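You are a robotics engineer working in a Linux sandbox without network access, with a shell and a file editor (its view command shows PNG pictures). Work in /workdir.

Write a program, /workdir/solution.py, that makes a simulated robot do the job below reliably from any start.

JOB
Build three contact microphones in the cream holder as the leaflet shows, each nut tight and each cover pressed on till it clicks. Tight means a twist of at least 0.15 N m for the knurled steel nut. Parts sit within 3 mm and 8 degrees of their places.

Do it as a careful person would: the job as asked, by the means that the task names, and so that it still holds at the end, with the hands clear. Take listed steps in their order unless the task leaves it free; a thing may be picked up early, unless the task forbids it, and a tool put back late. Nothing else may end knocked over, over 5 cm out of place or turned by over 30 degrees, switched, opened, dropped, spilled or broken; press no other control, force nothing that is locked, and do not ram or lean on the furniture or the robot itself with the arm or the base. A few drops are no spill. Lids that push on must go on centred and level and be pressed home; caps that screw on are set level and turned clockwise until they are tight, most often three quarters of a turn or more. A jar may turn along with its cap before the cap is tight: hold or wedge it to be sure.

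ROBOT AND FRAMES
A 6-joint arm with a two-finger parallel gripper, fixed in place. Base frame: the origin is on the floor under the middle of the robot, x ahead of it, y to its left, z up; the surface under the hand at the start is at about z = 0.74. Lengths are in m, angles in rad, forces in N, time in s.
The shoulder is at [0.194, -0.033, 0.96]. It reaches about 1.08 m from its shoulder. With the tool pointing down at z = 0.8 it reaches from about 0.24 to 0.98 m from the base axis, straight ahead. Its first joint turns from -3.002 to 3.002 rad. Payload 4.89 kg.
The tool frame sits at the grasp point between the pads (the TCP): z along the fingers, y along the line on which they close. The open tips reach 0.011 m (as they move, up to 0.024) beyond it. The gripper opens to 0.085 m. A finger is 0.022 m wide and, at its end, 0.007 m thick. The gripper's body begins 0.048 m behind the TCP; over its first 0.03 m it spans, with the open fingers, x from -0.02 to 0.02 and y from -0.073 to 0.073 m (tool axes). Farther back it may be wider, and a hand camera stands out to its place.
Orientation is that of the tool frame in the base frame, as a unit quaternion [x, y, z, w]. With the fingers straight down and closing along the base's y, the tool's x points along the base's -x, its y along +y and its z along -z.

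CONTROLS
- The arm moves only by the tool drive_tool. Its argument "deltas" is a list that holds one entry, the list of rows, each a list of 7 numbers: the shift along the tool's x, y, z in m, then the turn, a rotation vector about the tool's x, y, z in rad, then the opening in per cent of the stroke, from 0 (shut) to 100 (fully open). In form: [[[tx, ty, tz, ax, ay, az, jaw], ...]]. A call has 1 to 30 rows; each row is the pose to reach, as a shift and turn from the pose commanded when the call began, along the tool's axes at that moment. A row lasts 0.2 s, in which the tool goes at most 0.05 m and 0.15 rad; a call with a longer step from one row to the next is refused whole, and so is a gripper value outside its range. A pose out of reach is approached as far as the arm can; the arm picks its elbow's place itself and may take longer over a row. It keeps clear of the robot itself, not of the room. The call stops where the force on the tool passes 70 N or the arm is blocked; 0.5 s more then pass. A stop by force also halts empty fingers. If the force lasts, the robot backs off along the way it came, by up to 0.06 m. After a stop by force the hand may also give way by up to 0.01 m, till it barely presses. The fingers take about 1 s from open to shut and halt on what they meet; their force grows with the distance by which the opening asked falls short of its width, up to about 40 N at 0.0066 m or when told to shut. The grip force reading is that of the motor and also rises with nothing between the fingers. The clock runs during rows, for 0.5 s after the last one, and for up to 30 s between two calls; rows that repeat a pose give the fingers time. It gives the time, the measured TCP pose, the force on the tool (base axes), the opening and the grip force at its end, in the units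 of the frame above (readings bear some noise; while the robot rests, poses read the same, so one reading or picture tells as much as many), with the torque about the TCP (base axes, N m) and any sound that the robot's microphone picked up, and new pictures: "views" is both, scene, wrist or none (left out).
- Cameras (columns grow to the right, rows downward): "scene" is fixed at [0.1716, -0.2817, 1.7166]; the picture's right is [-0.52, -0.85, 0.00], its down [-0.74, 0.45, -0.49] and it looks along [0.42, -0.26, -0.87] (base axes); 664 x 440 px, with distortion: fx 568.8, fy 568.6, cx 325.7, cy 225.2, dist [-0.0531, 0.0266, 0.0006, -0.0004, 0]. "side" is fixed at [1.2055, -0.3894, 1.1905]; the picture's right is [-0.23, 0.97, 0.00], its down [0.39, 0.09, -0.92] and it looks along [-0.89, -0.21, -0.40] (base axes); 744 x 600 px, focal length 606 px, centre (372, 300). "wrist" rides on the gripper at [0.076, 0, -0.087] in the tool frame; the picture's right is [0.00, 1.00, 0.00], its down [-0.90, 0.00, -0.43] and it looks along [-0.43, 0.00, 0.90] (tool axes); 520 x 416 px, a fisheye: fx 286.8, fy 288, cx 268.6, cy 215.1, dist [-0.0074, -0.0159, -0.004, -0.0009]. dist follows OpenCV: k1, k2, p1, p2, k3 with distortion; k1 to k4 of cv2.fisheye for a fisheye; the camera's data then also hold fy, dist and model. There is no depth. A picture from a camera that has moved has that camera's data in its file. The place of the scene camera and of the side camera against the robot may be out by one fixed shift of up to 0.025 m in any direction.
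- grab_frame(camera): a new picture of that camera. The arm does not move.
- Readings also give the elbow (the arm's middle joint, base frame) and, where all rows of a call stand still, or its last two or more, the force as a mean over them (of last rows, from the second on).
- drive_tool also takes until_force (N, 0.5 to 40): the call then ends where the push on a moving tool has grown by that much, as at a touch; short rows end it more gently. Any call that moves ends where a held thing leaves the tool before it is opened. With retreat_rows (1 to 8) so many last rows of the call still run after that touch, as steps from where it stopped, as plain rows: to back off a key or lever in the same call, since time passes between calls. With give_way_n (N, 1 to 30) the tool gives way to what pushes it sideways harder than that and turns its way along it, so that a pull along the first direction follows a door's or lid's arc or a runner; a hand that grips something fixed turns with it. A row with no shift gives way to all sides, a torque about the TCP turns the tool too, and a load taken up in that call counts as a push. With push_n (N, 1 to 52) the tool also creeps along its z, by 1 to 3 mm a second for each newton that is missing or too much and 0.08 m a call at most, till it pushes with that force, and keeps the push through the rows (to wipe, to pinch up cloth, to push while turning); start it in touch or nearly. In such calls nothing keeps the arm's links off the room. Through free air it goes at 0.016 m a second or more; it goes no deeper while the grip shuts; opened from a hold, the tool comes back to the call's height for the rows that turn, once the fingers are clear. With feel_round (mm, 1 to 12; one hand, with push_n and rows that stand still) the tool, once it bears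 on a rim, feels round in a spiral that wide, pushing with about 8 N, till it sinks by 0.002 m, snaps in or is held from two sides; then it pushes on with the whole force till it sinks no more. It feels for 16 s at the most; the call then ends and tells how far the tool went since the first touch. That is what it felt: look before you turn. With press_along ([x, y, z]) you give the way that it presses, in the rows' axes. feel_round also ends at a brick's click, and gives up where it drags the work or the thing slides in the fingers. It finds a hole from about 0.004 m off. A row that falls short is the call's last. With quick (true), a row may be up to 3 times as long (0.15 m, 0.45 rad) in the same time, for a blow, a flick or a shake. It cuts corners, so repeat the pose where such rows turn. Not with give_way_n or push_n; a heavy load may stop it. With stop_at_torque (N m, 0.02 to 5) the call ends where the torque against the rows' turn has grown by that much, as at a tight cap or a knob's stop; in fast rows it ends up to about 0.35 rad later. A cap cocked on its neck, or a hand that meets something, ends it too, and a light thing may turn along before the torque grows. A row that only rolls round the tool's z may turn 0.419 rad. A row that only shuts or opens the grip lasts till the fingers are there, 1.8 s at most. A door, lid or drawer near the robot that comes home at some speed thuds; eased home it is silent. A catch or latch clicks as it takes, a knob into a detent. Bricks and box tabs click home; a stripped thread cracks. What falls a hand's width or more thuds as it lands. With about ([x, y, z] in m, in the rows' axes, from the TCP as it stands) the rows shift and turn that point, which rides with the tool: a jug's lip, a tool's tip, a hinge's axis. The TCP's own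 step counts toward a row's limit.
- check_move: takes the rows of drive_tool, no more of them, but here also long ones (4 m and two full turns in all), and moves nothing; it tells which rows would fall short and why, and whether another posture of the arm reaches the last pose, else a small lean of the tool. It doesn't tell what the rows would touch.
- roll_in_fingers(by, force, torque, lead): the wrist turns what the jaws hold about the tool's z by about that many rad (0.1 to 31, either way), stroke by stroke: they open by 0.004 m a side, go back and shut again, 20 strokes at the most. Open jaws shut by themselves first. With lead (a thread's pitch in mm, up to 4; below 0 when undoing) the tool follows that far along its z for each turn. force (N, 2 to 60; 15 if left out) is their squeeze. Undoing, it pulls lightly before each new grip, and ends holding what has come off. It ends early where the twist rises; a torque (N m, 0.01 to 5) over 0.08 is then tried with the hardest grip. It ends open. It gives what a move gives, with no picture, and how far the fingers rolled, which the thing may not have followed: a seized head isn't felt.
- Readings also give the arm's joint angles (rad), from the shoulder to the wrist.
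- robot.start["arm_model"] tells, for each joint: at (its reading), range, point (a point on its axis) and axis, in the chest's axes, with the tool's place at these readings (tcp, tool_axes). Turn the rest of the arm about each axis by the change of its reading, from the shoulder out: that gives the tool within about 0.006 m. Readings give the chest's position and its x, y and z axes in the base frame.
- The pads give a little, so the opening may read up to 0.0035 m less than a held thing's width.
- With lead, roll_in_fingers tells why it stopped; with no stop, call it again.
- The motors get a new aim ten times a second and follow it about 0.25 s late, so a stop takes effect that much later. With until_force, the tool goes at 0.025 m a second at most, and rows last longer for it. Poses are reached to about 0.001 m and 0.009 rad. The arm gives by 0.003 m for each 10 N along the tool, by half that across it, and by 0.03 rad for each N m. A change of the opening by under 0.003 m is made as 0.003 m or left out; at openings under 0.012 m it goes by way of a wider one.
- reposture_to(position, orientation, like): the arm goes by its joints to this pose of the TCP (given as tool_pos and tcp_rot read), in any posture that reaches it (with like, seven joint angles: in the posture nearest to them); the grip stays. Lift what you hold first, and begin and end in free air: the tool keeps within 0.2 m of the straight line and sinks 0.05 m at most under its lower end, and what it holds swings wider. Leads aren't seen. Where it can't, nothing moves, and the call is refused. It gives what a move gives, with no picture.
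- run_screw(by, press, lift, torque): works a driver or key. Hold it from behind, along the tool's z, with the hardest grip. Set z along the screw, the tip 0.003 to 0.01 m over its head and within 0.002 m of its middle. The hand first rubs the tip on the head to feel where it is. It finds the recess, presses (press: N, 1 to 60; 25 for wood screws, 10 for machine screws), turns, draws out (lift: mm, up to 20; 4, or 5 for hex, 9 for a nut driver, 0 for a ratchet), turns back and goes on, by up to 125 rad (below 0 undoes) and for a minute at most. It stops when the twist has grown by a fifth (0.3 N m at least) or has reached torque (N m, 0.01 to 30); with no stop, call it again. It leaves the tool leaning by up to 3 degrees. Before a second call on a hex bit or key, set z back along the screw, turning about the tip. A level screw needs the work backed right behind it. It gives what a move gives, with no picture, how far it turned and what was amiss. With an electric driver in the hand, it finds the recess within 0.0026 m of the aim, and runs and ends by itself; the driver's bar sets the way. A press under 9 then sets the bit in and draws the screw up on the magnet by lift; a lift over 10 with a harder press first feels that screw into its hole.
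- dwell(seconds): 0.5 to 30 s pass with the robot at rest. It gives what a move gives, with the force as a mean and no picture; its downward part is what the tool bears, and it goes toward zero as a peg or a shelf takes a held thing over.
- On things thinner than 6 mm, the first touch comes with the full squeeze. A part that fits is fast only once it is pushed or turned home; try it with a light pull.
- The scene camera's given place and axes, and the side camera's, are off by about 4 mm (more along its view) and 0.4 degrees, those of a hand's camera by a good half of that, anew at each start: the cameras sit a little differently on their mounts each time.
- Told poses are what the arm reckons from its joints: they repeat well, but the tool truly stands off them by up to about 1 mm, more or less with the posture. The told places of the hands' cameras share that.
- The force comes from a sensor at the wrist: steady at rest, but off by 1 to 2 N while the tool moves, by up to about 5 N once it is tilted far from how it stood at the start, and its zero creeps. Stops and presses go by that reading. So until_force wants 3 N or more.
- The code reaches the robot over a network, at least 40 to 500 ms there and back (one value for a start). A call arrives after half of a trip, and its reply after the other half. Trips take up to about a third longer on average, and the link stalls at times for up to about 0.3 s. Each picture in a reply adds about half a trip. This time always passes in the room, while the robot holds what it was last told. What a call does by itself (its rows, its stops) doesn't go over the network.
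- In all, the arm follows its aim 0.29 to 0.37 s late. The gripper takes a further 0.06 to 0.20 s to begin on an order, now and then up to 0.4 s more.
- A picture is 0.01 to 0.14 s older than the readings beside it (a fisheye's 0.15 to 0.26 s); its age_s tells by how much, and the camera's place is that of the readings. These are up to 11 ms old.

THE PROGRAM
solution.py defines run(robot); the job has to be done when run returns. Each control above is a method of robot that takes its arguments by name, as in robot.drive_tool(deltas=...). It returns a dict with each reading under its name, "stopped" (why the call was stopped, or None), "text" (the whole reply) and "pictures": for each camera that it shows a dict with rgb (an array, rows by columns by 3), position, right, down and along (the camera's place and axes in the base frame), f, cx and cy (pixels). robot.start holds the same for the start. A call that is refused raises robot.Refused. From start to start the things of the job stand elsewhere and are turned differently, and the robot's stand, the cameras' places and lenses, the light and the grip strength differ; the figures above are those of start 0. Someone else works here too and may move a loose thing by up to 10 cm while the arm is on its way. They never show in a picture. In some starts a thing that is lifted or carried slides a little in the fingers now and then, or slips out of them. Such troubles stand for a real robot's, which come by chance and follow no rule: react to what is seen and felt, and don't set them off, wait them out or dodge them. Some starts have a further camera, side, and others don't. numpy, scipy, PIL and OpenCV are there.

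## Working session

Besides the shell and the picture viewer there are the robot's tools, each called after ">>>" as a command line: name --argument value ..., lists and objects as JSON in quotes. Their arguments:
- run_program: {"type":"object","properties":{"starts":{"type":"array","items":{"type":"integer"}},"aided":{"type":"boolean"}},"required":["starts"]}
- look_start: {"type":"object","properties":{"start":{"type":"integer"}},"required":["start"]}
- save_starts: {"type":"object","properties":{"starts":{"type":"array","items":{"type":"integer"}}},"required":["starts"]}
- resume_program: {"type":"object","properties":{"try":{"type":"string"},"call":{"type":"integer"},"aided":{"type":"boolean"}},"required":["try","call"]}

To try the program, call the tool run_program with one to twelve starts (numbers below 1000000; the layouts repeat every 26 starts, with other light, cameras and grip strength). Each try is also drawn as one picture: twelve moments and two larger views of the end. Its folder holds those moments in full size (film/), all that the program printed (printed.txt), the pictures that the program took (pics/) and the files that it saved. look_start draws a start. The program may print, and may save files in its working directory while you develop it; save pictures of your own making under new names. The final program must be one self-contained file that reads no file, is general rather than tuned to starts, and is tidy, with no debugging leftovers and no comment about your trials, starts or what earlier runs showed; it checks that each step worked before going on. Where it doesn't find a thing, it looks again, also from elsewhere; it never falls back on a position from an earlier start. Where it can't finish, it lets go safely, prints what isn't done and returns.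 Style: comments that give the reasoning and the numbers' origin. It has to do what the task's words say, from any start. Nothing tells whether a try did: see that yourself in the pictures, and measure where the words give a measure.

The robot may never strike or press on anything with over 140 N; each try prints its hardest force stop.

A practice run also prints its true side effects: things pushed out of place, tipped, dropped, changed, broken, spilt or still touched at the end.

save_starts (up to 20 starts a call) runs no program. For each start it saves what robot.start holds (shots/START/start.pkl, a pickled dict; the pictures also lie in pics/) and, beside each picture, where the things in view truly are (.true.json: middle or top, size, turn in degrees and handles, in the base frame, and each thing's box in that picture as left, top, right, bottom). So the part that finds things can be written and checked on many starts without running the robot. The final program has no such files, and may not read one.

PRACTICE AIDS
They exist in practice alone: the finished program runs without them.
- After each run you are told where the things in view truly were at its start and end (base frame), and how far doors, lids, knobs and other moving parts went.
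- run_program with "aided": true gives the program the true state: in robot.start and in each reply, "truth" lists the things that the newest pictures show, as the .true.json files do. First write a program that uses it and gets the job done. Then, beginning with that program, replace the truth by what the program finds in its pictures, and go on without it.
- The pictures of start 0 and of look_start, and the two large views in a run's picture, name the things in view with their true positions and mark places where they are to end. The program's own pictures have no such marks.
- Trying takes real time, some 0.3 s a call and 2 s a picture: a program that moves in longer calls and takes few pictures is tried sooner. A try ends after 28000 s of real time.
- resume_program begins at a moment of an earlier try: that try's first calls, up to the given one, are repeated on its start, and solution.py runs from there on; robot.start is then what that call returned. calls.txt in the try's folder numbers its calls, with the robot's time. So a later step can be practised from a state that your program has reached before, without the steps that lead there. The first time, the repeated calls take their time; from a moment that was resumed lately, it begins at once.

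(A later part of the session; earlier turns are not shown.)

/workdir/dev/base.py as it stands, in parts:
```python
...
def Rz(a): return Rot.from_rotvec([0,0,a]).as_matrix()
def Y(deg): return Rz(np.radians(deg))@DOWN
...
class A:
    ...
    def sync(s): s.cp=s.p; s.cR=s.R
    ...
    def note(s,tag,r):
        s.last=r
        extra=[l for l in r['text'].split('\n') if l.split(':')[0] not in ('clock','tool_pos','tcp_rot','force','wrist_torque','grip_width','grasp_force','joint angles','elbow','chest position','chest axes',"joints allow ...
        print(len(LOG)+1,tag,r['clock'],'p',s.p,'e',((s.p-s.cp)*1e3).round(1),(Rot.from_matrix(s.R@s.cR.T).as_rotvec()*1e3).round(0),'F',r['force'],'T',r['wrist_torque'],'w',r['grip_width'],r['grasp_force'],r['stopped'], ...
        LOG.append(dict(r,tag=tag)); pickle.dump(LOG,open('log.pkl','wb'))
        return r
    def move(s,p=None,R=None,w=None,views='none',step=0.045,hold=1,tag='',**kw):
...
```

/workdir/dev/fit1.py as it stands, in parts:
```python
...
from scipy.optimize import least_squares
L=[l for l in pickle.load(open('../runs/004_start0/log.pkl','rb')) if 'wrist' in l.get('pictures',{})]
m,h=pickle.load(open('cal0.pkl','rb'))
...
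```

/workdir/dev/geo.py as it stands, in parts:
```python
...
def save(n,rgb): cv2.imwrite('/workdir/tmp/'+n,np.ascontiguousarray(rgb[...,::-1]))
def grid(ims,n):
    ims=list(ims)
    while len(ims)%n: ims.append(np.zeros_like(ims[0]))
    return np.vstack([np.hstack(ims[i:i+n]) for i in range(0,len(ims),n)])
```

>>> resume_program --try "runs/006_start0" --call 59 --aided true

```text
start 0: the program ran to its end; ended at 329 s after 46 calls; force stops 0; side effects: none; picture: runs/007_start0/film.png
truly, at the start (base frame, m): microphone foot middle [0.493, -0.576, 0.764], turned 93.0 degrees; pink piezo washer middle [0.49, -0.638, 0.744], turned -24.0 degrees; brass weight middle [0.651, -0.581, 0.745], turned -177.0 degrees; microphone foot middle [0.553, -0.627, 0.764], turned 100.0 degrees; pink piezo washer middle [0.695, -0.62, 0.744], turned 63.0 degrees; purple weight middle [0.606, -0.546, 0.745], turned -93.0 degrees; microphone foot middle [0.656, -0.487, 0.764], turned 86.0 degrees; pink piezo washer middle [0.608, -0.648, 0.744], turned 113.0 degrees; black weight middle [0.349, -0.669, 0.745], turned 116.0 degrees; knurled steel nut middle [0.549, -0.555, 0.744], turned 160.0 degrees; red microphone cover middle [0.331, -0.587, 0.759], turned -56.0 degrees; knurled steel nut middle [0.606, -0.49, 0.744], turned -171.0 degrees; yellow microphone cover middle [0.336, -0.498, 0.759], turned -34.0 degrees; knurled steel nut middle [0.424, -0.571, 0.744], turned -146.0 degrees; blue microphone cover middle [0.423, -0.638, 0.759], turned -60.0 degrees; wooden tray middle [0.115, -0.636, 0.754], turned 180.0 degrees
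truly, at the end (base frame, m): microphone foot middle [0.436, -0.751, 0.774], turned 58.0 degrees; pink piezo washer middle [0.436, -0.751, 0.776], turned -25.0 degrees; brass weight middle [0.651, -0.581, 0.745], turned -177.0 degrees; microphone foot middle [0.553, -0.627, 0.764], turned 100.0 degrees; pink piezo washer middle [0.695, -0.62, 0.744], turned 63.0 degrees; purple weight middle [0.606, -0.546, 0.745], turned -93.0 degrees; microphone foot middle [0.656, -0.487, 0.764], turned 86.0 degrees; pink piezo washer middle [0.608, -0.648, 0.744], turned 113.0 degrees; black weight middle [0.436, -0.751, 0.785], turned 114.0 degrees; knurled steel nut middle [0.549, -0.555, 0.744], turned 160.0 degrees; red microphone cover middle [0.331, -0.587, 0.759], turned -56.0 degrees; knurled steel nut middle [0.606, -0.49, 0.744], turned -171.0 degrees; yellow microphone cover middle [0.336, -0.498, 0.759], turned -34.0 degrees; knurled steel nut middle [0.436, -0.751, 0.794], turned -140.0 degrees; blue microphone cover middle [0.436, -0.751, 0.785], turned -61.0 degrees; microphone leaflet middle [0.524, -0.923, 0.873], turned 170.0 degrees
2  7.7] [0. 0. 0.] F [-0.6, 3.9, 15.0] T [0.02, 0.07, 0.02] w 0.0328 39.9 None ['mean force: [-0.62, 3.89, 14.74]']
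32 press 316.2 p [ 0.4358 -0.7515  0.8073] e [ 0.4 -0.3  8.7] [0. 0. 0.] F [-0.6, 4.3, 16.4] T [0.05, 0.07, 0.01] w 0.0328 39.5 None ['mean force: [-0.75, 4.35, 16.46]']
33 press 317.5 p [ 0.4361 -0.7513  0.8074] e [ 0.7 -0.1  9.8] [-3.  0. -0.] F [-1.5, 3.4, 18.3] T [0.0, 0.12, 0.02] w 0.0328 39.7 None ['mean force: [-1.48, 3.47, 17.82]']
34 press 318.7 p [ 0.436  -0.7514  0.8074] e [ 0.6 -0.2 10.8] [-3.  0. -0.] F [-1.1, 5.2, 20.1] T [0.08, 0.05, 0.01] w 0.0328 39.5 None ['mean force: [-1.23, 5.04, 19.95]']
35 press 320.0 p [ 0.436  -0.7515  0.8074] e [ 0.6 -0.3 11.8] [-3.  0. -0.] F [-1.5, 5.2, 20.1] T [0.04, 0.08, 0.01] w 0.0328 40.0 None ['mean force: [-1.25, 5.14, 20.07]']
36 press 321.2 p [ 0.436  -0.7515  0.8073] e [ 0.6 -0.3 12.7] [-3.  0. -0.] F [-1.3, 5.6, 21.5] T [0.13, 0.09, 0.02] w 0.0328 39.6 None ['mean force: [-1.34, 5.79, 21.9]']
37 press 322.5 p [ 0.4356 -0.7512  0.8064] e [ 0.2  0.  12.8] [-1. -1.  1.] F [-2.1, 6.7, 24.3] T [0.11, 0.1, 0.05] w 0.0328 39.3 None ['mean force: [-2.45, 6.21, 23.63]', 'heard: snap']
38 press 323.8 p [ 0.4356 -0.7513  0.8064] e [ 0.2 -0.1 13.8] [-3.  0.  1.] F [-2.0, 7.1, 25.8] T [0.11, 0.1, 0.07] w 0.0328 39.6 None ['mean force: [-2.19, 7.0, 26.06]']
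39 press 325.0 p [ 0.4356 -0.7513  0.8063] e [ 0.2 -0.1 14.7] [-3.  0.  4.] F [-2.4, 7.7, 27.8] T [0.09, 0.08, 0.09] w 0.0328 39.8 None ['mean force: [-2.43, 7.59, 27.44]']
     microphone foot [0.436, -0.751, 0.774] 58.0 0 [0.75, 0.798]
     pink piezo washer [0.436, -0.751, 0.776] -25.0 0 [0.772, 0.78]
     black weight [0.436, -0.751, 0.785] 114.0 0 [0.78, 0.79]
     knurled steel nut [0.436, -0.751, 0.794] -140.0 0 [0.79, 0.799]
     blue microphone cover [0.436, -0.751, 0.785] -61.0 0 [0.766, 0.804]
40  327.6 p [ 0.4356 -0.7513  0.8063] e [ 0.2 -0.1 14.7] [-6.  0.  4.] F [0.3, 0.1, 0.1] T [-0.06, 0.02, 0.02] w 0.0448 0.0 None ['mean force: [0.07, 0.2, 0.33]']
41  329.1 p [ 0.436 -0.75   0.88 ] e [0.4 0.7 0. ] [3. 0. 6.] F [0.4, 0.5, 0.2] T [-0.09, 0.04, -0.01] w 0.0448 0.1 None ['mean force: [0.13, 0.52, 0.38]']
     microphone foot [0.436, -0.751, 0.774] 58.0 0 [0.75, 0.798]
     pink piezo washer [0.436, -0.751, 0.776] -25.0 0 [0.772, 0.78]
     black weight [0.436, -0.751, 0.785] 114.0 0 [0.78, 0.79]
     knurled steel nut [0.436, -0.751, 0.794] -140.0 0 [0.79, 0.799]
     blue microphone cover [0.436, -0.751, 0.785] -61.0 0 [0.766, 0.804]
```

```bash
cd /workdir; sed 's/\[.mean force[^]]*\].//' runs/007_start0/printed.txt | cut -c1-260 | head -52; cd dev; python3 - <<'E'
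from geo import *
L=[l for l in pickle.load(open('../runs/007_start0/log.pkl','rb')) if 'wrist' in l.get('pictures',{})]
ims=[]
for l in L:
    im=cv2.resize(l['pictures']['wrist']['rgb'][150:390,170:370],None,fx=1.6,fy=1.6,interpolation=cv2.INTER_CUBIC)
    cv2.putText(im,l['tag'],(5,20),0,0.7,(255,0,0),2);ims.append(im)
save('m0.png',grid(ims,6))
E
```

```text
1  233.5 p [ 0.4356 -0.7503  0.8165] e [0.  0.4 0. ] [-1. -1.  6.] F [0.3, 0.4, 0.0] T [-0.07, 0.03, -0.01] w 0.0376 0.0 None 
2 roll 271.6 p [ 0.4351 -0.7516  0.816 ] e [-0.5 -0.9 -0.5] [  7.  -1. 858.] F [0.4, 0.1, -0.1] T [-0.04, 0.06, 0.0] w 0.0376 0.0 the twist at the wrist rose to the torque asked for , 'fingers rolled: 6.353', 'strokes: 5', 'stopped: the twist at the wrist rose
     microphone foot [0.435, -0.751, 0.774] 61.0 0 [0.75, 0.798]
     pink piezo washer [0.436, -0.751, 0.776] -23.0 0 [0.772, 0.78]
     black weight [0.435, -0.751, 0.785] 117.0 0 [0.78, 0.79]
     knurled steel nut [0.435, -0.751, 0.794] -138.0 0 [0.79, 0.799]
3  273.9 p [ 0.4354 -0.7504  0.816 ] e [-0.2  0.3  0.5] [ 4. -1. -3.] F [0.4, 0.4, -0.1] T [-0.06, 0.03, -0.02] w 0.0376 0.1 None 
4  275.4 p [ 0.4354 -0.7504  0.816 ] e [-0.2  0.3  0.5] [ 4. -1. -1.] F [0.4, -0.2, -0.1] T [0.0, -0.02, -0.01] w 0.0248 40.1 None ]
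5  276.6 p [ 0.4354 -0.7504  0.816 ] e [-0.2  0.3  0.5] [ 4. -1. -1.] F [0.1, 0.1, 0.3] T [0.01, -0.04, 0.0] w 0.0248 40.2 None ]
6 twist 277.9 p [ 0.4354 -0.7504  0.816 ] e [-0.2  0.3  0.5] [ 4. -1. -2.] F [-0.1, 0.3, 0.4] T [-0.01, 0.03, 0.01] w 0.0248 39.9 None ]
7 twist 279.1 p [ 0.4355 -0.7505  0.816 ] e [-0.1  0.2  0.5] [ 4. -1. -2.] F [0.4, 0.0, -0.2] T [-0.07, -0.06, 0.02] w 0.0248 39.5 None ]
8 twist 280.3 p [ 0.4356 -0.7504  0.816 ] e [0.  0.3 0.5] [ 3. -3. -1.] F [0.7, 1.0, 0.4] T [-0.12, -0.01, 0.03] w 0.0248 39.6 None ]
9 twist 281.6 p [ 0.4357 -0.7504  0.816 ] e [0.1 0.3 0.5] [ 4. -2.  3.] F [0.6, 0.4, 0.0] T [-0.05, 0.03, 0.16] w 0.0248 39.9 None ]
10 twist 282.9 p [ 0.4357 -0.7504  0.816 ] e [0.1 0.3 0.5] [ 4. -2. -2.] F [0.2, 0.4, 0.1] T [-0.07, 0.01, 0.15] w 0.0248 40.2 None ]
11 twist 284.1 p [ 0.4357 -0.7504  0.816 ] e [0.1 0.3 0.5] [ 4. -2.  1.] F [0.4, 0.3, 0.8] T [-0.04, 0.03, 0.09] w 0.0248 40.3 None ]
12 twist 285.3 p [ 0.4357 -0.7504  0.816 ] e [0.1 0.3 0.5] [ 4. -2. -2.] F [0.6, 0.2, 0.5] T [-0.03, 0.05, 0.12] w 0.0244 39.7 None ]
13 twist 286.6 p [ 0.4357 -0.7504  0.816 ] e [0.1 0.3 0.5] [ 4. -2. -0.] F [0.8, 0.5, 0.4] T [-0.11, 0.1, 0.08] w 0.0244 39.7 None ]
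     microphone foot [0.435, -0.751, 0.774] 57.0 0 [0.75, 0.798]
     pink piezo washer [0.436, -0.751, 0.776] -26.0 0 [0.772, 0.78]
     black weight [0.436, -0.751, 0.785] 114.0 0 [0.78, 0.79]
     knurled steel nut [0.435, -0.751, 0.794] -141.0 0 [0.79, 0.799]
14  288.3 p [ 0.4357 -0.7504  0.816 ] e [0.1 0.3 0.5] [ 3. -3. -9.] F [0.5, 0.4, 0.3] T [-0.07, 0.03, -0.01] w 0.0372 0.0 None ]
15  289.8 p [ 0.4357 -0.7502  0.8802] e [0.1 0.5 0.2] [ 0. -3. -7.] F [0.5, 0.7, -0.5] T [-0.12, 0.07, -0.02] w 0.0372 0.0 None ]
16  290.8 p [ 0.4357 -0.7503  0.8801] e [0.1 0.4 0.1] [-1. -1. -7.] F [0.6, 0.5, -0.5] T [-0.08, 0.08, 0.0] w 0.0372 0.0 None ]
17  292.3 p [ 0.424  -0.6375  0.8801] e [0.5 0.3 0.1] [-1. -1. -7.] F [0.3, 0.0, 0.1] T [0.0, 0.0, -0.01] w 0.0472 0.1 None 
18 down cover 294.1 p [ 0.4238 -0.6378  0.7802] e [0.3 0.  0.2] [-1. -1. -7.] F [0.2, -0.2, 0.3] T [0.02, 0.01, 0.03] w 0.0472 0.1 None ]
19 shut 295.6 p [ 0.4238 -0.6378  0.7803] e [0.3 0.  0.3] [-1. -1. -7.] F [0.2, 0.0, 0.2] T [-0.01, 0.01, 0.03] w 0.0328 39.8 None ]
20 held cover 297.2 p [ 0.4236 -0.6377  0.8801] e [0.1 0.1 0.1] [ 0. -3. -7.] F [0.2, 0.1, -0.9] T [-0.01, 0.01, -0.02] w 0.0328 39.3 None ]
21  298.7 p [ 0.4354 -0.7503  0.8795] e [-0.2  0.4 -0.5] [-1. -1. -7.] F [0.0, 0.6, 0.0] T [-0.11, -0.04, -0.01] w 0.0328 39.3 None 
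22 over 299.9 p [ 0.4357 -0.7509  0.8443] e [ 0.1 -0.2  0.3] [-1. -1. -7.] F [0.8, 0.9, -0.4] T [-0.13, 0.09, 0.0] w 0.0328 40.2 None ]
23 seat 304.9 p [ 0.4354 -0.7512  0.8076] e [-0.2 -0.5  7.6] [-1. -1. -7.] F [0.4, 0.6, -0.2] T [-0.11, 0.03, 0.02] w 0.0328 39.8 stopped in row 22: the force on the tool changed by as much as was asked; the commanded pose now lies on the row's line, as far al
     microphone foot [0.435, -0.751, 0.774] 57.0 0 [0.75, 0.798]
     pink piezo washer [0.436, -0.751, 0.776] -26.0 0 [0.772, 0.78]
     black weight [0.436, -0.751, 0.785] 114.0 0 [0.78, 0.79]
     knurled steel nut [0.435, -0.751, 0.794] -141.0 0 [0.79, 0.799]
     blue microphone cover [0.435, -0.751, 0.786] -61.0 0 [0.767, 0.805]
24 press 306.2 p [ 0.4355 -0.7512  0.8076] e [0.1 0.  1. ] [0. 0. 0.] F [0.4, 0.6, 2.4] T [-0.12, 0.02, 0.02] w 0.0328 39.9 None ]
25 press 307.5 p [ 0.4356 -0.7511  0.8075] e [0.2 0.1 1.9] [0. 0. 0.] F [0.4, 1.1, 3.9] T [-0.1, 0.02, 0.02] w 0.0328 39.9 None ]
26 press 308.7 p [ 0.4357 -0.7513  0.8075] e [ 0.3 -0.1  2.9] [0. 0. 0.] F [0.3, 1.0, 5.4] T [-0.08, 0.03, 0.01] w 0.0328 39.8 None ]
27 press 310.0 p [ 0.4357 -0.7514  0.8075] e [ 0.3 -0.2  3.9] [0. 0. 0.] F [-0.1, 2.0, 7.5] T [-0.11, 0.03, 0.02] w 0.0328 39.9 None ]
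28 press 311.2 p [ 0.4359 -0.7512  0.8074] e [0.5 0.  4.8] [-3.  0. -0.] F [-0.5, 1.0, 8.8] T [-0.1, 0.08, 0.01] w 0.0328 39.4 None ]
29 press 312.5 p [ 0.4359 -0.7514  0.8074] e [ 0.5 -0.2  5.8] [0. 0. 0.] F [-0.5, 2.9, 11.1] T [-0.03, 0.09, 0.01] w 0.0328 40.4 None ]
30 press 313.7 p [ 0.4359 -0.7514  0.8074] e [ 0.5 -0.2  6.8] [0. 0. 0.] F [-0.7, 3.4, 13.1] T [-0.03, 0.04, 0.02] w 0.0328 39.9 None ]
31 press 315.0 p [ 0.4358 -0.7514  0.8073] e [ 0.4 -0.2  7.7] [0. 0. 0.] F [-0.6, 3.9, 15.0] T [0.02, 0.07, 0.02] w 0.0328 39.9 None ]
32 press 316.2 p [ 0.4358 -0.7515  0.8073] e [ 0.4 -0.3  8.7] [0. 0. 0.] F [-0.6, 4.3, 16.4] T [0.05, 0.07, 0.01] w 0.0328 39.5 None ]
33 press 317.5 p [ 0.4361 -0.7513  0.8074] e [ 0.7 -0.1  9.8] [-3.  0. -0.] F [-1.5, 3.4, 18.3] T [0.0, 0.12, 0.02] w 0.0328 39.7 None ]
34 press 318.7 p [ 0.436  -0.7514  0.8074] e [ 0.6 -0.2 10.8] [-3.  0. -0.] F [-1.1, 5.2, 20.1] T [0.08, 0.05, 0.01] w 0.0328 39.5 None ]
35 press 320.0 p [ 0.436  -0.7515  0.8074] e [ 0.6 -0.3 11.8] [-3.  0. -0.] F [-1.5, 5.2, 20.1] T [0.04, 0.08, 0.01] w 0.0328 40.0 None ]
36 press 321.2 p [ 0.436  -0.7515  0.8073] e [ 0.6 -0.3 12.7] [-3.  0. -0.] F [-1.3, 5.6, 21.5] T [0.13, 0.09, 0.02] w 0.0328 39.6 None ]
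37 press 322.5 p [ 0.4356 -0.7512  0.8064] e [ 0.2  0.  12.8] [-1. -1.  1.] F [-2.1, 6.7, 24.3] T [0.11, 0.1, 0.05] w 0.0328 39.3 None , 'heard: snap']
38 press 323.8 p [ 0.4356 -0.7513  0.8064] e [ 0.2 -0.1 13.8] [-3.  0.  1.] F [-2.0, 7.1, 25.8] T [0.11, 0.1, 0.07] w 0.0328 39.6 None ]
39 press 325.0 p [ 0.4356 -0.7513  0.8063] e [ 0.2 -0.1 14.7] [-3.  0.  4.] F [-2.4, 7.7, 27.8] T [0.09, 0.08, 0.09] w 0.0328 39.8 None ]
```

View /workdir/tmp/m0.png

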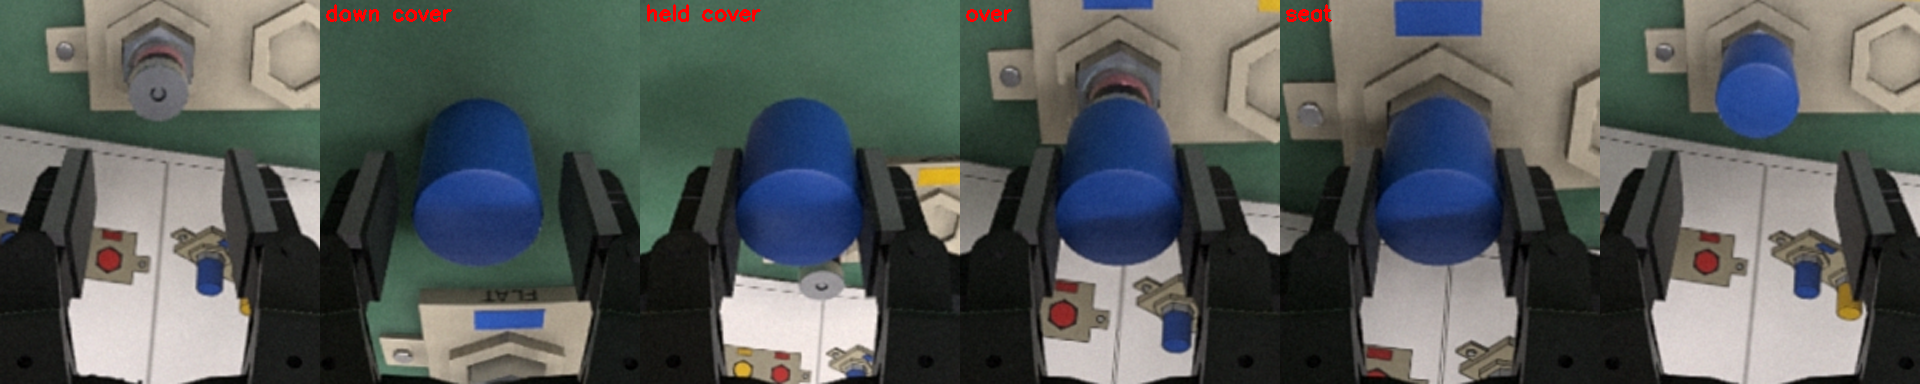

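```bash
cd /workdir; cat dev/base.py > solution.py; cat >> solution.py <<'E'
def tr(a,name='nut'):
    r=a.r.grab_frame(camera='wrist')
    print('    ',[(t['name'][-4:],t['centre'][2],t['yaw']) for t in r['truth'] if np.hypot(t['centre'][0]-.4356,t['centre'][1]+.7507)<0.02])
def spin(a,ang,dz,w,step=0.41,**kw):
    n=int(np.ceil(abs(ang)/step));a.jaw=w/.085*100
    rows=[[0,0,dz*k/n,0,0,ang*k/n,a.jaw] for k in range(1,n+1)]
    r=a.r.drive_tool(deltas=[rows],views='none',**kw)
    a.cp=a.cp+a.cR@[0,0,dz];a.cR=a.cR@Rz(ang)
    a.note('spin %.2f'%ang,r);print('   q7',r['joint angles'][-1])
    if r['stopped']: a.sync()
    return r
def run(robot):
    a=A(robot)
    px,py=0.4356,-0.7507
    a.move([px,py,0.8212],Y(-90))
    spin(a,2.5,0.0004,0.0235,stop_at_torque=0.1)
    for k in range(7):
        a.move(w=0.033,hold=0)
        spin(a,-5.8,0,0.033)
        a.move(w=0.0235,hold=0)
        r=spin(a,5.8,0.00092,0.0235,stop_at_torque=0.1)
        tr(a)
        if r['stopped']: break
    a.move(w=0.033,hold=0)
    a.move([px,py,0.8155],Y(-90));a.move(w=0,hold=0);a.move(hold=2)
    for k in range(1,25):
        a.move(R=Y(-90-k*3.0),hold=2,tag='twist')
        if k%3==0: tr(a)
        if abs(a.last['wrist_torque'][2])>1: break
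E
```

```text
(no output)
```

>>> resume_program --try "runs/005_start0" --call 48 --aided true

```text
start 0: the program ran to its end; ended at 198 s after 73 calls; force stops 0; side effects: cm nut3 is still touched; picture: runs/008_start0/film.png
truly, at the start (base frame, m): microphone foot middle [0.493, -0.576, 0.764], turned 93.0 degrees; pink piezo washer middle [0.49, -0.638, 0.744], turned -24.0 degrees; brass weight middle [0.651, -0.581, 0.745], turned -177.0 degrees; microphone foot middle [0.553, -0.627, 0.764], turned 100.0 degrees; pink piezo washer middle [0.695, -0.62, 0.744], turned 63.0 degrees; purple weight middle [0.606, -0.546, 0.745], turned -93.0 degrees; microphone foot middle [0.656, -0.487, 0.764], turned 86.0 degrees; pink piezo washer middle [0.608, -0.648, 0.744], turned 113.0 degrees; black weight middle [0.349, -0.669, 0.745], turned 116.0 degrees; knurled steel nut middle [0.549, -0.555, 0.744], turned 160.0 degrees; red microphone cover middle [0.331, -0.587, 0.759], turned -56.0 degrees; knurled steel nut middle [0.606, -0.49, 0.744], turned -171.0 degrees; yellow microphone cover middle [0.336, -0.498, 0.759], turned -34.0 degrees; knurled steel nut middle [0.424, -0.571, 0.744], turned -146.0 degrees; blue microphone cover middle [0.423, -0.638, 0.759], turned -60.0 degrees; wooden tray middle [0.115, -0.636, 0.754], turned 180.0 degrees
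truly, at the end (base frame, m): microphone foot middle [0.435, -0.751, 0.774], turned 57.0 degrees; pink piezo washer middle [0.436, -0.751, 0.776], turned -27.0 degrees; brass weight middle [0.651, -0.581, 0.745], turned -177.0 degrees; microphone foot middle [0.553, -0.627, 0.764], turned 100.0 degrees; pink piezo washer middle [0.695, -0.62, 0.744], turned 63.0 degrees; purple weight middle [0.606, -0.546, 0.745], turned -93.0 degrees; microphone foot middle [0.656, -0.487, 0.764], turned 86.0 degrees; pink piezo washer middle [0.608, -0.648, 0.744], turned 113.0 degrees; black weight middle [0.435, -0.751, 0.785], turned 113.0 degrees; knurled steel nut middle [0.549, -0.555, 0.744], turned 160.0 degrees; red microphone cover middle [0.331, -0.587, 0.759], turned -56.0 degrees; knurled steel nut middle [0.606, -0.49, 0.744], turned -171.0 degrees; yellow microphone cover middle [0.336, -0.498, 0.759], turned -34.0 degrees; knurled steel nut middle [0.435, -0.751, 0.794], turned -152.0 degrees; blue microphone cover middle [0.423, -0.638, 0.759], turned -60.0 degrees; microphone leaflet middle [0.524, -0.923, 0.873], turned 170.0 degrees
ot', 0.774, 57.0), ('sher', 0.776, -27.0), ('ight', 0.785, 113.0), (' nut', 0.794, -151.0)]
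47 twist 184.3 p [ 0.4356 -0.7507  0.8155] e [0. 0. 0.] [2. 1. 8.] F [-0.2, 0.9, 0.3] T [-0.15, -0.05, 0.32] w 0.0248 39.7 None ['mean force: [-0.14, 0.84, 0.34]']
48 twist 185.6 p [ 0.4356 -0.7507  0.8155] e [0. 0. 0.] [2. 1. 5.] F [-0.4, 0.1, -0.2] T [-0.01, -0.06, 0.33] w 0.0248 39.2 None ['mean force: [-0.22, 0.26, -0.36]']
49 twist 186.9 p [ 0.4357 -0.7507  0.8155] e [0.1 0.  0. ] [2. 1. 5.] F [0.0, 0.4, 0.0] T [-0.07, -0.04, 0.26] w 0.0248 39.5 None ['mean force: [-0.01, 0.46, -0.02]']
     [('foot', 0.774, 57.0), ('sher', 0.776, -27.0), ('ight', 0.785, 113.0), (' nut', 0.794, -151.0)]
50 twist 188.2 p [ 0.4357 -0.7507  0.8155] e [0.1 0.  0. ] [2. 1. 5.] F [-0.2, 0.1, -0.2] T [-0.04, -0.05, 0.18] w 0.0248 40.4 None ['mean force: [0.06, 0.24, -0.08]']
51 twist 189.5 p [ 0.4357 -0.7507  0.8155] e [0.1 0.  0. ] [2. 1. 5.] F [0.0, 0.5, 0.2] T [-0.01, -0.02, 0.15] w 0.0248 39.9 None ['mean force: [0.07, 0.33, -0.14]']
52 twist 190.7 p [ 0.4357 -0.7507  0.8155] e [0.1 0.  0. ] [2. 1. 4.] F [0.0, 1.4, 0.4] T [-0.21, -0.04, 0.1] w 0.0244 39.9 None ['mean force: [0.28, 0.69, 0.12]']
     [('foot', 0.774, 57.0), ('sher', 0.776, -27.0), ('ight', 0.785, 113.0), (' nut', 0.794, -151.0)]
53 twist 192.1 p [ 0.4357 -0.7507  0.8155] e [0.1 0.  0. ] [ 0.  0. -2.] F [0.3, 0.7, 0.4] T [-0.11, 0.02, 0.01] w 0.024 39.9 None ['mean force: [0.31, 0.32, 0.31]']
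54 twist 193.3 p [ 0.4358 -0.7507  0.8155] e [0.2 0.  0. ] [0. 0. 5.] F [0.4, 0.4, -0.6] T [-0.07, 0.01, 0.15] w 0.024 39.6 None ['mean force: [0.35, 0.58, -0.6]']
55 twist 194.6 p [ 0.4358 -0.7507  0.8155] e [0.2 0.  0. ] [0. 0. 5.] F [0.5, 0.8, -0.4] T [-0.14, 0.03, 0.38] w 0.024 39.9 None ['mean force: [0.61, 0.67, -0.23]']
     [('foot', 0.774, 57.0), ('sher', 0.776, -27.0), ('ight', 0.785, 113.0), (' nut', 0.794, -151.0)]
56 twist 195.9 p [ 0.4359 -0.7507  0.8155] e [0.3 0.  0. ] [ 0.  0. 17.] F [-0.4, 0.7, -0.4] T [-0.1, -0.09, 0.46] w 0.024 39.9 None ['mean force: [-0.21, 0.5, -0.55]']
57 twist 197.1 p [ 0.4359 -0.7507  0.8155] e [0.3 0.  0. ] [ 2.  0. 12.] F [0.4, 0.1, 0.2] T [-0.03, -0.01, 0.45] w 0.0244 40.2 None ['mean force: [0.27, 0.39, 0.15]']
58 twist 198.4 p [ 0.4357 -0.7508  0.8154] e [ 0.1 -0.1 -0.1] [-2. -2. 11.] F [0.7, 0.3, -0.1] T [-0.15, 0.05, 0.41] w 0.0248 39.6 None ['mean force: [1.48, -0.54, -0.16]']
     [('foot', 0.774, 57.0), ('sher', 0.776, -27.0), ('ight', 0.785, 113.0), (' nut', 0.794, -152.0)]
```

```bash
cd /workdir; sed 's/\[.mean force[^]]*\].//' runs/008_start0/printed.txt | cut -c1-230
```

```text
1  87.0 p [ 0.4355 -0.7507  0.8209] e [-0.1  0.  -0.3] [ 1.  1. -3.] F [0.1, -0.1, 0.2] T [0.0, 0.0, 0.0] w 0.0852 0.0 None 
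2 spin 2.50 89.5 p [ 0.4356 -0.751   0.8209] e [ 0.  -0.3  0.1] [ 3. -4. -4.] F [0.2, 0.4, -0.4] T [-0.07, 0.0, 0.05] w 0.0236 15.0 None 
   q7 2.808
3  90.5 p [ 0.4356 -0.751   0.8209] e [ 0.  -0.3  0.1] [ 3. -4. -4.] F [0.0, 0.6, -0.1] T [-0.1, -0.02, 0.03] w 0.0332 0.0 None ]
4 spin -5.80 94.2 p [ 0.4359 -0.7505  0.8208] e [ 0.3  0.2 -0. ] [3. 0. 4.] F [0.7, 0.0, -0.2] T [-0.01, 0.08, 0.02] w 0.0332 0.0 None 
   q7 -2.998
5  95.6 p [ 0.4358 -0.7505  0.8208] e [ 0.2  0.2 -0. ] [ 3.  0. -7.] F [0.0, 0.0, -0.1] T [-0.04, 0.03, 0.0] w 0.0244 3.9 None ]
6 spin 5.80 100.1 p [ 0.4354 -0.7509  0.8198] e [-0.2 -0.2 -0.1] [ 4. -0. -3.] F [-0.3, -0.2, 0.2] T [0.01, -0.06, 0.03] w 0.024 2.9 None 
   q7 2.806
     [('foot', 0.774, 57.0), ('sher', 0.776, -26.0), ('ight', 0.785, 114.0), (' nut', 0.799, -158.0)]
7  101.2 p [ 0.4354 -0.7509  0.8198] e [-0.2 -0.2 -0.1] [ 4. -0. -2.] F [-0.5, -0.1, 0.3] T [0.01, -0.09, 0.01] w 0.0328 0.1 None ]
8 spin -5.80 104.8 p [ 0.4354 -0.7505  0.8198] e [-0.2  0.2 -0.1] [-0.  3.  3.] F [0.1, -0.3, -0.1] T [0.05, -0.02, 0.01] w 0.0328 0.0 None 
   q7 -2.998
9  105.9 p [ 0.4354 -0.7504  0.8198] e [-0.2  0.3 -0.1] [ 1.  2. -6.] F [0.1, 0.1, -0.2] T [-0.01, -0.06, 0.0] w 0.0244 0.5 None ]
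10 spin 5.80 110.7 p [ 0.4355 -0.7509  0.819 ] e [-0.1 -0.2  0. ] [-2.  1. -3.] F [-0.2, 0.3, -0.2] T [-0.03, -0.08, 0.03] w 0.0248 38.1 None 
   q7 2.805
     [('foot', 0.774, 57.0), ('sher', 0.776, -26.0), ('ight', 0.785, 114.0), (' nut', 0.799, -115.0)]
11  111.9 p [ 0.4355 -0.7509  0.819 ] e [-0.1 -0.2  0. ] [-2.  1. -2.] F [-0.2, 0.0, -0.1] T [-0.01, -0.06, 0.01] w 0.0336 0.1 None ]
12 spin -5.80 115.5 p [ 0.4357 -0.7506  0.8188] e [ 0.1  0.1 -0.2] [-3. -0.  0.] F [-0.3, 0.2, -0.1] T [-0.04, -0.08, 0.0] w 0.0336 0.0 None 
   q7 -2.995
13  116.8 p [ 0.4356 -0.7507  0.8188] e [ 0.   0.  -0.2] [-2.  1. -1.] F [-1.0, 0.1, -0.1] T [-0.05, -0.12, 0.0] w 0.024 1.4 None ]
14 spin 5.80 122.0 p [ 0.4356 -0.751   0.8179] e [ 0.  -0.3 -0.1] [ 2. -1. -4.] F [0.1, 0.5, 0.2] T [-0.11, 0.03, 0.05] w 0.0244 1.6 None 
   q7 2.808
     [('foot', 0.774, 57.0), ('sher', 0.776, -26.0), ('ight', 0.785, 114.0), (' nut', 0.798, -85.0)]
15  123.3 p [ 0.4356 -0.751   0.8179] e [ 0.  -0.3 -0.1] [ 2. -1. -4.] F [0.0, 0.4, 0.0] T [-0.08, 0.01, 0.02] w 0.0332 0.0 None ]
16 spin -5.80 127.0 p [ 0.4359 -0.7507  0.818 ] e [ 0.3  0.  -0. ] [ 1.  2. -1.] F [-0.4, 0.2, 0.1] T [-0.02, -0.08, 0.0] w 0.0332 0.1 None 
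   q7 -2.995
17  128.0 p [ 0.4356 -0.7508  0.8179] e [ 0.  -0.1 -0.1] [ 1.  4. -1.] F [-0.8, 0.4, -0.4] T [-0.08, -0.07, 0.0] w 0.024 3.2 None ]
18 spin 5.80 132.1 p [ 0.4355 -0.7511  0.8169] e [-0.1 -0.4 -0.2] [ 1. -3. -4.] F [-0.5, 0.4, 0.2] T [-0.09, -0.1, 0.03] w 0.024 2.0 None 
   q7 2.806
     [('foot', 0.774, 57.0), ('sher', 0.776, -26.0), ('ight', 0.785, 114.0), (' nut', 0.797, -52.0)]
19  133.2 p [ 0.4355 -0.7511  0.8169] e [-0.1 -0.4 -0.2] [ 1. -3. -3.] F [-0.4, 0.5, 0.3] T [-0.08, -0.08, 0.01] w 0.0328 0.1 None ]
20 spin -5.80 136.8 p [ 0.4355 -0.7509  0.8167] e [-0.1 -0.2 -0.4] [1. 2. 3.] F [0.4, 0.5, 0.3] T [-0.07, 0.02, 0.0] w 0.0328 0.1 None 
   q7 -2.998
21  137.9 p [ 0.4355 -0.7509  0.8167] e [-0.1 -0.2 -0.4] [ 1.  2. -1.] F [0.2, 0.7, 0.4] T [-0.12, 0.02, 0.0] w 0.0244 2.5 None ]
22 spin 5.80 143.6 p [ 0.4355 -0.7511  0.816 ] e [-0.1 -0.4 -0.2] [ 4. -0. -6.] F [-0.6, 1.0, 0.0] T [-0.14, -0.1, 0.02] w 0.0244 2.2 None 
   q7 2.808
     [('foot', 0.774, 57.0), ('sher', 0.776, -26.0), ('ight', 0.785, 114.0), (' nut', 0.796, -10.0)]
23  144.7 p [ 0.4355 -0.7511  0.816 ] e [-0.1 -0.4 -0.2] [ 4. -0. -4.] F [-0.5, 1.0, 0.0] T [-0.17, -0.11, 0.0] w 0.0332 0.1 None ]
24 spin -5.80 148.3 p [ 0.4355 -0.7507  0.8156] e [-0.1  0.  -0.6] [-0.  3.  0.] F [-0.3, 0.2, -0.5] T [-0.03, -0.07, 0.01] w 0.0332 0.0 None 
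   q7 -2.993
25  149.4 p [ 0.4356 -0.7507  0.8157] e [ 0.   0.  -0.5] [-0.  3. -3.] F [0.2, 0.5, -0.3] T [-0.08, -0.05, 0.01] w 0.024 1.6 None ]
26 spin 5.80 154.2 p [ 0.4357 -0.7509  0.8151] e [ 0.1 -0.2 -0.2] [ 4. -2. -6.] F [-0.2, 0.5, -0.5] T [-0.09, -0.05, 0.01] w 0.024 2.4 None 
   q7 2.808
     [('foot', 0.774, 57.0), ('sher', 0.776, -26.0), ('ight', 0.785, 114.0), (' nut', 0.795, 22.0)]
27  155.5 p [ 0.4357 -0.7509  0.8151] e [ 0.1 -0.2 -0.2] [ 4. -2. -6.] F [-0.2, 0.7, -0.1] T [-0.11, -0.03, 0.01] w 0.0328 0.0 None ]
28 spin -5.80 159.2 p [ 0.4355 -0.7509  0.8149] e [-0.1 -0.2 -0.4] [ 3.  0. -1.] F [-0.1, -0.1, -0.1] T [0.0, -0.01, 0.02] w 0.0328 0.0 None 
   q7 -2.995
29  160.4 p [ 0.4357 -0.7509  0.8149] e [ 0.1 -0.2 -0.4] [ 3.  0. -1.] F [0.4, 0.4, -0.2] T [-0.04, -0.05, 0.02] w 0.0244 1.0 None ]
30 spin 5.80 162.9 p [ 0.4358 -0.751   0.8147] e [ 0.2 -0.3  0.3] [   0.    0. 2751.] F [-0.2, 1.0, 0.2] T [-0.16, -0.04, 0.0] w 0.0312 1.9 stopped in row 9: the torque grew by the amount asked; the commanded pose is now the measu
   q7 0.052
     [('foot', 0.774, 63.0), ('sher', 0.776, -21.0), ('ight', 0.785, 118.0), (' nut', 0.794, -141.0)]
31  164.0 p [ 0.4358 -0.751   0.8144] e [ 0.   0.  -0.3] [0. 0. 3.] F [-0.1, 0.5, 0.3] T [-0.08, -0.02, -0.01] w 0.0332 0.1 None ]
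32  165.3 p [ 0.4354 -0.7509  0.8156] e [-0.2 -0.2  0.1] [ 0.  0. -6.] F [-0.2, 0.1, -0.8] T [-0.02, -0.06, -0.01] w 0.0332 0.1 None 
33  166.5 p [ 0.4354 -0.7509  0.8156] e [-0.2 -0.2  0.1] [-1.  1. -6.] F [0.2, 0.0, -0.8] T [-0.01, -0.05, -0.03] w 0.0248 39.9 None ]
34  167.8 p [ 0.4354 -0.7509  0.8156] e [-0.2 -0.2  0.1] [-1.  1. -6.] F [0.4, 0.0, -0.8] T [-0.02, -0.05, -0.02] w 0.0248 39.9 None ]
35 twist 169.0 p [ 0.4354 -0.7509  0.8156] e [-0.2 -0.2  0.1] [-1.  1.  0.] F [-1.0, 0.9, 0.5] T [-0.1, -0.14, -0.02] w 0.0248 40.3 None ]
36 twist 170.3 p [ 0.4354 -0.7509  0.8156] e [-0.2 -0.2  0.1] [0. 3. 6.] F [0.4, -0.1, -0.1] T [-0.02, -0.04, 0.2] w 0.0248 39.5 None ]
37 twist 171.5 p [ 0.4354 -0.7508  0.8156] e [-0.2 -0.1  0.1] [0. 3. 4.] F [0.4, 0.4, -0.1] T [-0.05, 0.01, 0.19] w 0.0248 40.2 None ]
     [('foot', 0.774, 57.0), ('sher', 0.776, -26.0), ('ight', 0.785, 113.0), (' nut', 0.794, -146.0)]
38 twist 172.8 p [ 0.4354 -0.7508  0.8156] e [-0.2 -0.1  0.1] [0. 3. 1.] F [-0.2, 0.3, 0.2] T [-0.07, -0.06, 0.09] w 0.0244 40.1 None ]
39 twist 174.1 p [ 0.4354 -0.7508  0.8156] e [-0.2 -0.1  0.1] [ 0.  3. -2.] F [0.0, 0.4, 0.5] T [-0.08, -0.05, 0.01] w 0.0244 40.4 None ]
40 twist 175.4 p [ 0.4354 -0.7508  0.8156] e [-0.2 -0.1  0.1] [0. 0. 3.] F [0.3, 0.3, -0.6] T [-0.06, -0.01, 0.1] w 0.024 39.3 None ]
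     [('foot', 0.774, 57.0), ('sher', 0.776, -26.0), ('ight', 0.785, 113.0), (' nut', 0.794, -146.0)]
41 twist 176.7 p [ 0.4355 -0.7508  0.8156] e [-0.1 -0.1  0.1] [1. 3. 6.] F [-0.1, 0.0, 0.1] T [-0.02, -0.06, 0.3] w 0.0236 39.5 None ]
42 twist 177.9 p [ 0.4355 -0.7508  0.8156] e [-0.1 -0.1  0.1] [ 2.  1. 10.] F [0.2, 0.4, -0.3] T [-0.08, 0.0, 0.43] w 0.024 39.8 None ]
43 twist 179.2 p [ 0.4355 -0.7507  0.8156] e [-0.1  0.   0.1] [ 0.  0. 13.] F [0.0, -0.1, -0.3] T [0.02, 0.0, 0.47] w 0.024 39.3 None ]
     [('foot', 0.774, 57.0), ('sher', 0.776, -26.0), ('ight', 0.785, 113.0), (' nut', 0.794, -149.0)]
44 twist 180.5 p [ 0.4355 -0.7507  0.8156] e [-0.1  0.   0.1] [ 2.  1. 16.] F [-0.2, 1.0, -0.3] T [-0.13, -0.02, 0.53] w 0.0244 40.0 None ]
45 twist 181.8 p [ 0.4356 -0.7507  0.8156] e [0.  0.  0.1] [ 2.  1. 13.] F [1.0, 0.8, -0.1] T [-0.1, 0.13, 0.42] w 0.0244 40.3 None ]
46 twist 183.0 p [ 0.4356 -0.7507  0.8156] e [0.  0.  0.1] [ 2.  1. 11.] F [0.4, 0.4, 0.4] T [-0.08, 0.04, 0.36] w 0.0248 40.1 None ]
     [('foot', 0.774, 57.0), ('sher', 0.776, -27.0), ('ight', 0.785, 113.0), (' nut', 0.794, -151.0)]
47 twist 184.3 p [ 0.4356 -0.7507  0.8155] e [0. 0. 0.] [2. 1. 8.] F [-0.2, 0.9, 0.3] T [-0.15, -0.05, 0.32] w 0.0248 39.7 None ]
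48 twist 185.6 p [ 0.4356 -0.7507  0.8155] e [0. 0. 0.] [2. 1. 5.] F [-0.4, 0.1, -0.2] T [-0.01, -0.06, 0.33] w 0.0248 39.2 None ]
49 twist 186.9 p [ 0.4357 -0.7507  0.8155] e [0.1 0.  0. ] [2. 1. 5.] F [0.0, 0.4, 0.0] T [-0.07, -0.04, 0.26] w 0.0248 39.5 None ]
     [('foot', 0.774, 57.0), ('sher', 0.776, -27.0), ('ight', 0.785, 113.0), (' nut', 0.794, -151.0)]
50 twist 188.2 p [ 0.4357 -0.7507  0.8155] e [0.1 0.  0. ] [2. 1. 5.] F [-0.2, 0.1, -0.2] T [-0.04, -0.05, 0.18] w 0.0248 40.4 None ]
51 twist 189.5 p [ 0.4357 -0.7507  0.8155] e [0.1 0.  0. ] [2. 1. 5.] F [0.0, 0.5, 0.2] T [-0.01, -0.02, 0.15] w 0.0248 39.9 None ]
52 twist 190.7 p [ 0.4357 -0.7507  0.8155] e [0.1 0.  0. ] [2. 1. 4.] F [0.0, 1.4, 0.4] T [-0.21, -0.04, 0.1] w 0.0244 39.9 None ]
     [('foot', 0.774, 57.0), ('sher', 0.776, -27.0), ('ight', 0.785, 113.0), (' nut', 0.794, -151.0)]
53 twist 192.1 p [ 0.4357 -0.7507  0.8155] e [0.1 0.  0. ] [ 0.  0. -2.] F [0.3, 0.7, 0.4] T [-0.11, 0.02, 0.01] w 0.024 39.9 None ]
54 twist 193.3 p [ 0.4358 -0.7507  0.8155] e [0.2 0.  0. ] [0. 0. 5.] F [0.4, 0.4, -0.6] T [-0.07, 0.01, 0.15] w 0.024 39.6 None ]
55 twist 194.6 p [ 0.4358 -0.7507  0.8155] e [0.2 0.  0. ] [0. 0. 5.] F [0.5, 0.8, -0.4] T [-0.14, 0.03, 0.38] w 0.024 39.9 None ]
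     [('foot', 0.774, 57.0), ('sher', 0.776, -27.0), ('ight', 0.785, 113.0), (' nut', 0.794, -151.0)]
56 twist 195.9 p [ 0.4359 -0.7507  0.8155] e [0.3 0.  0. ] [ 0.  0. 17.] F [-0.4, 0.7, -0.4] T [-0.1, -0.09, 0.46] w 0.024 39.9 None ]
57 twist 197.1 p [ 0.4359 -0.7507  0.8155] e [0.3 0.  0. ] [ 2.  0. 12.] F [0.4, 0.1, 0.2] T [-0.03, -0.01, 0.45] w 0.0244 40.2 None ]
58 twist 198.4 p [ 0.4357 -0.7508  0.8154] e [ 0.1 -0.1 -0.1] [-2. -2. 11.] F [0.7, 0.3, -0.1] T [-0.15, 0.05, 0.41] w 0.0248 39.6 None ]
     [('foot', 0.774, 57.0), ('sher', 0.776, -27.0), ('ight', 0.785, 113.0), (' nut', 0.794, -152.0)]
```

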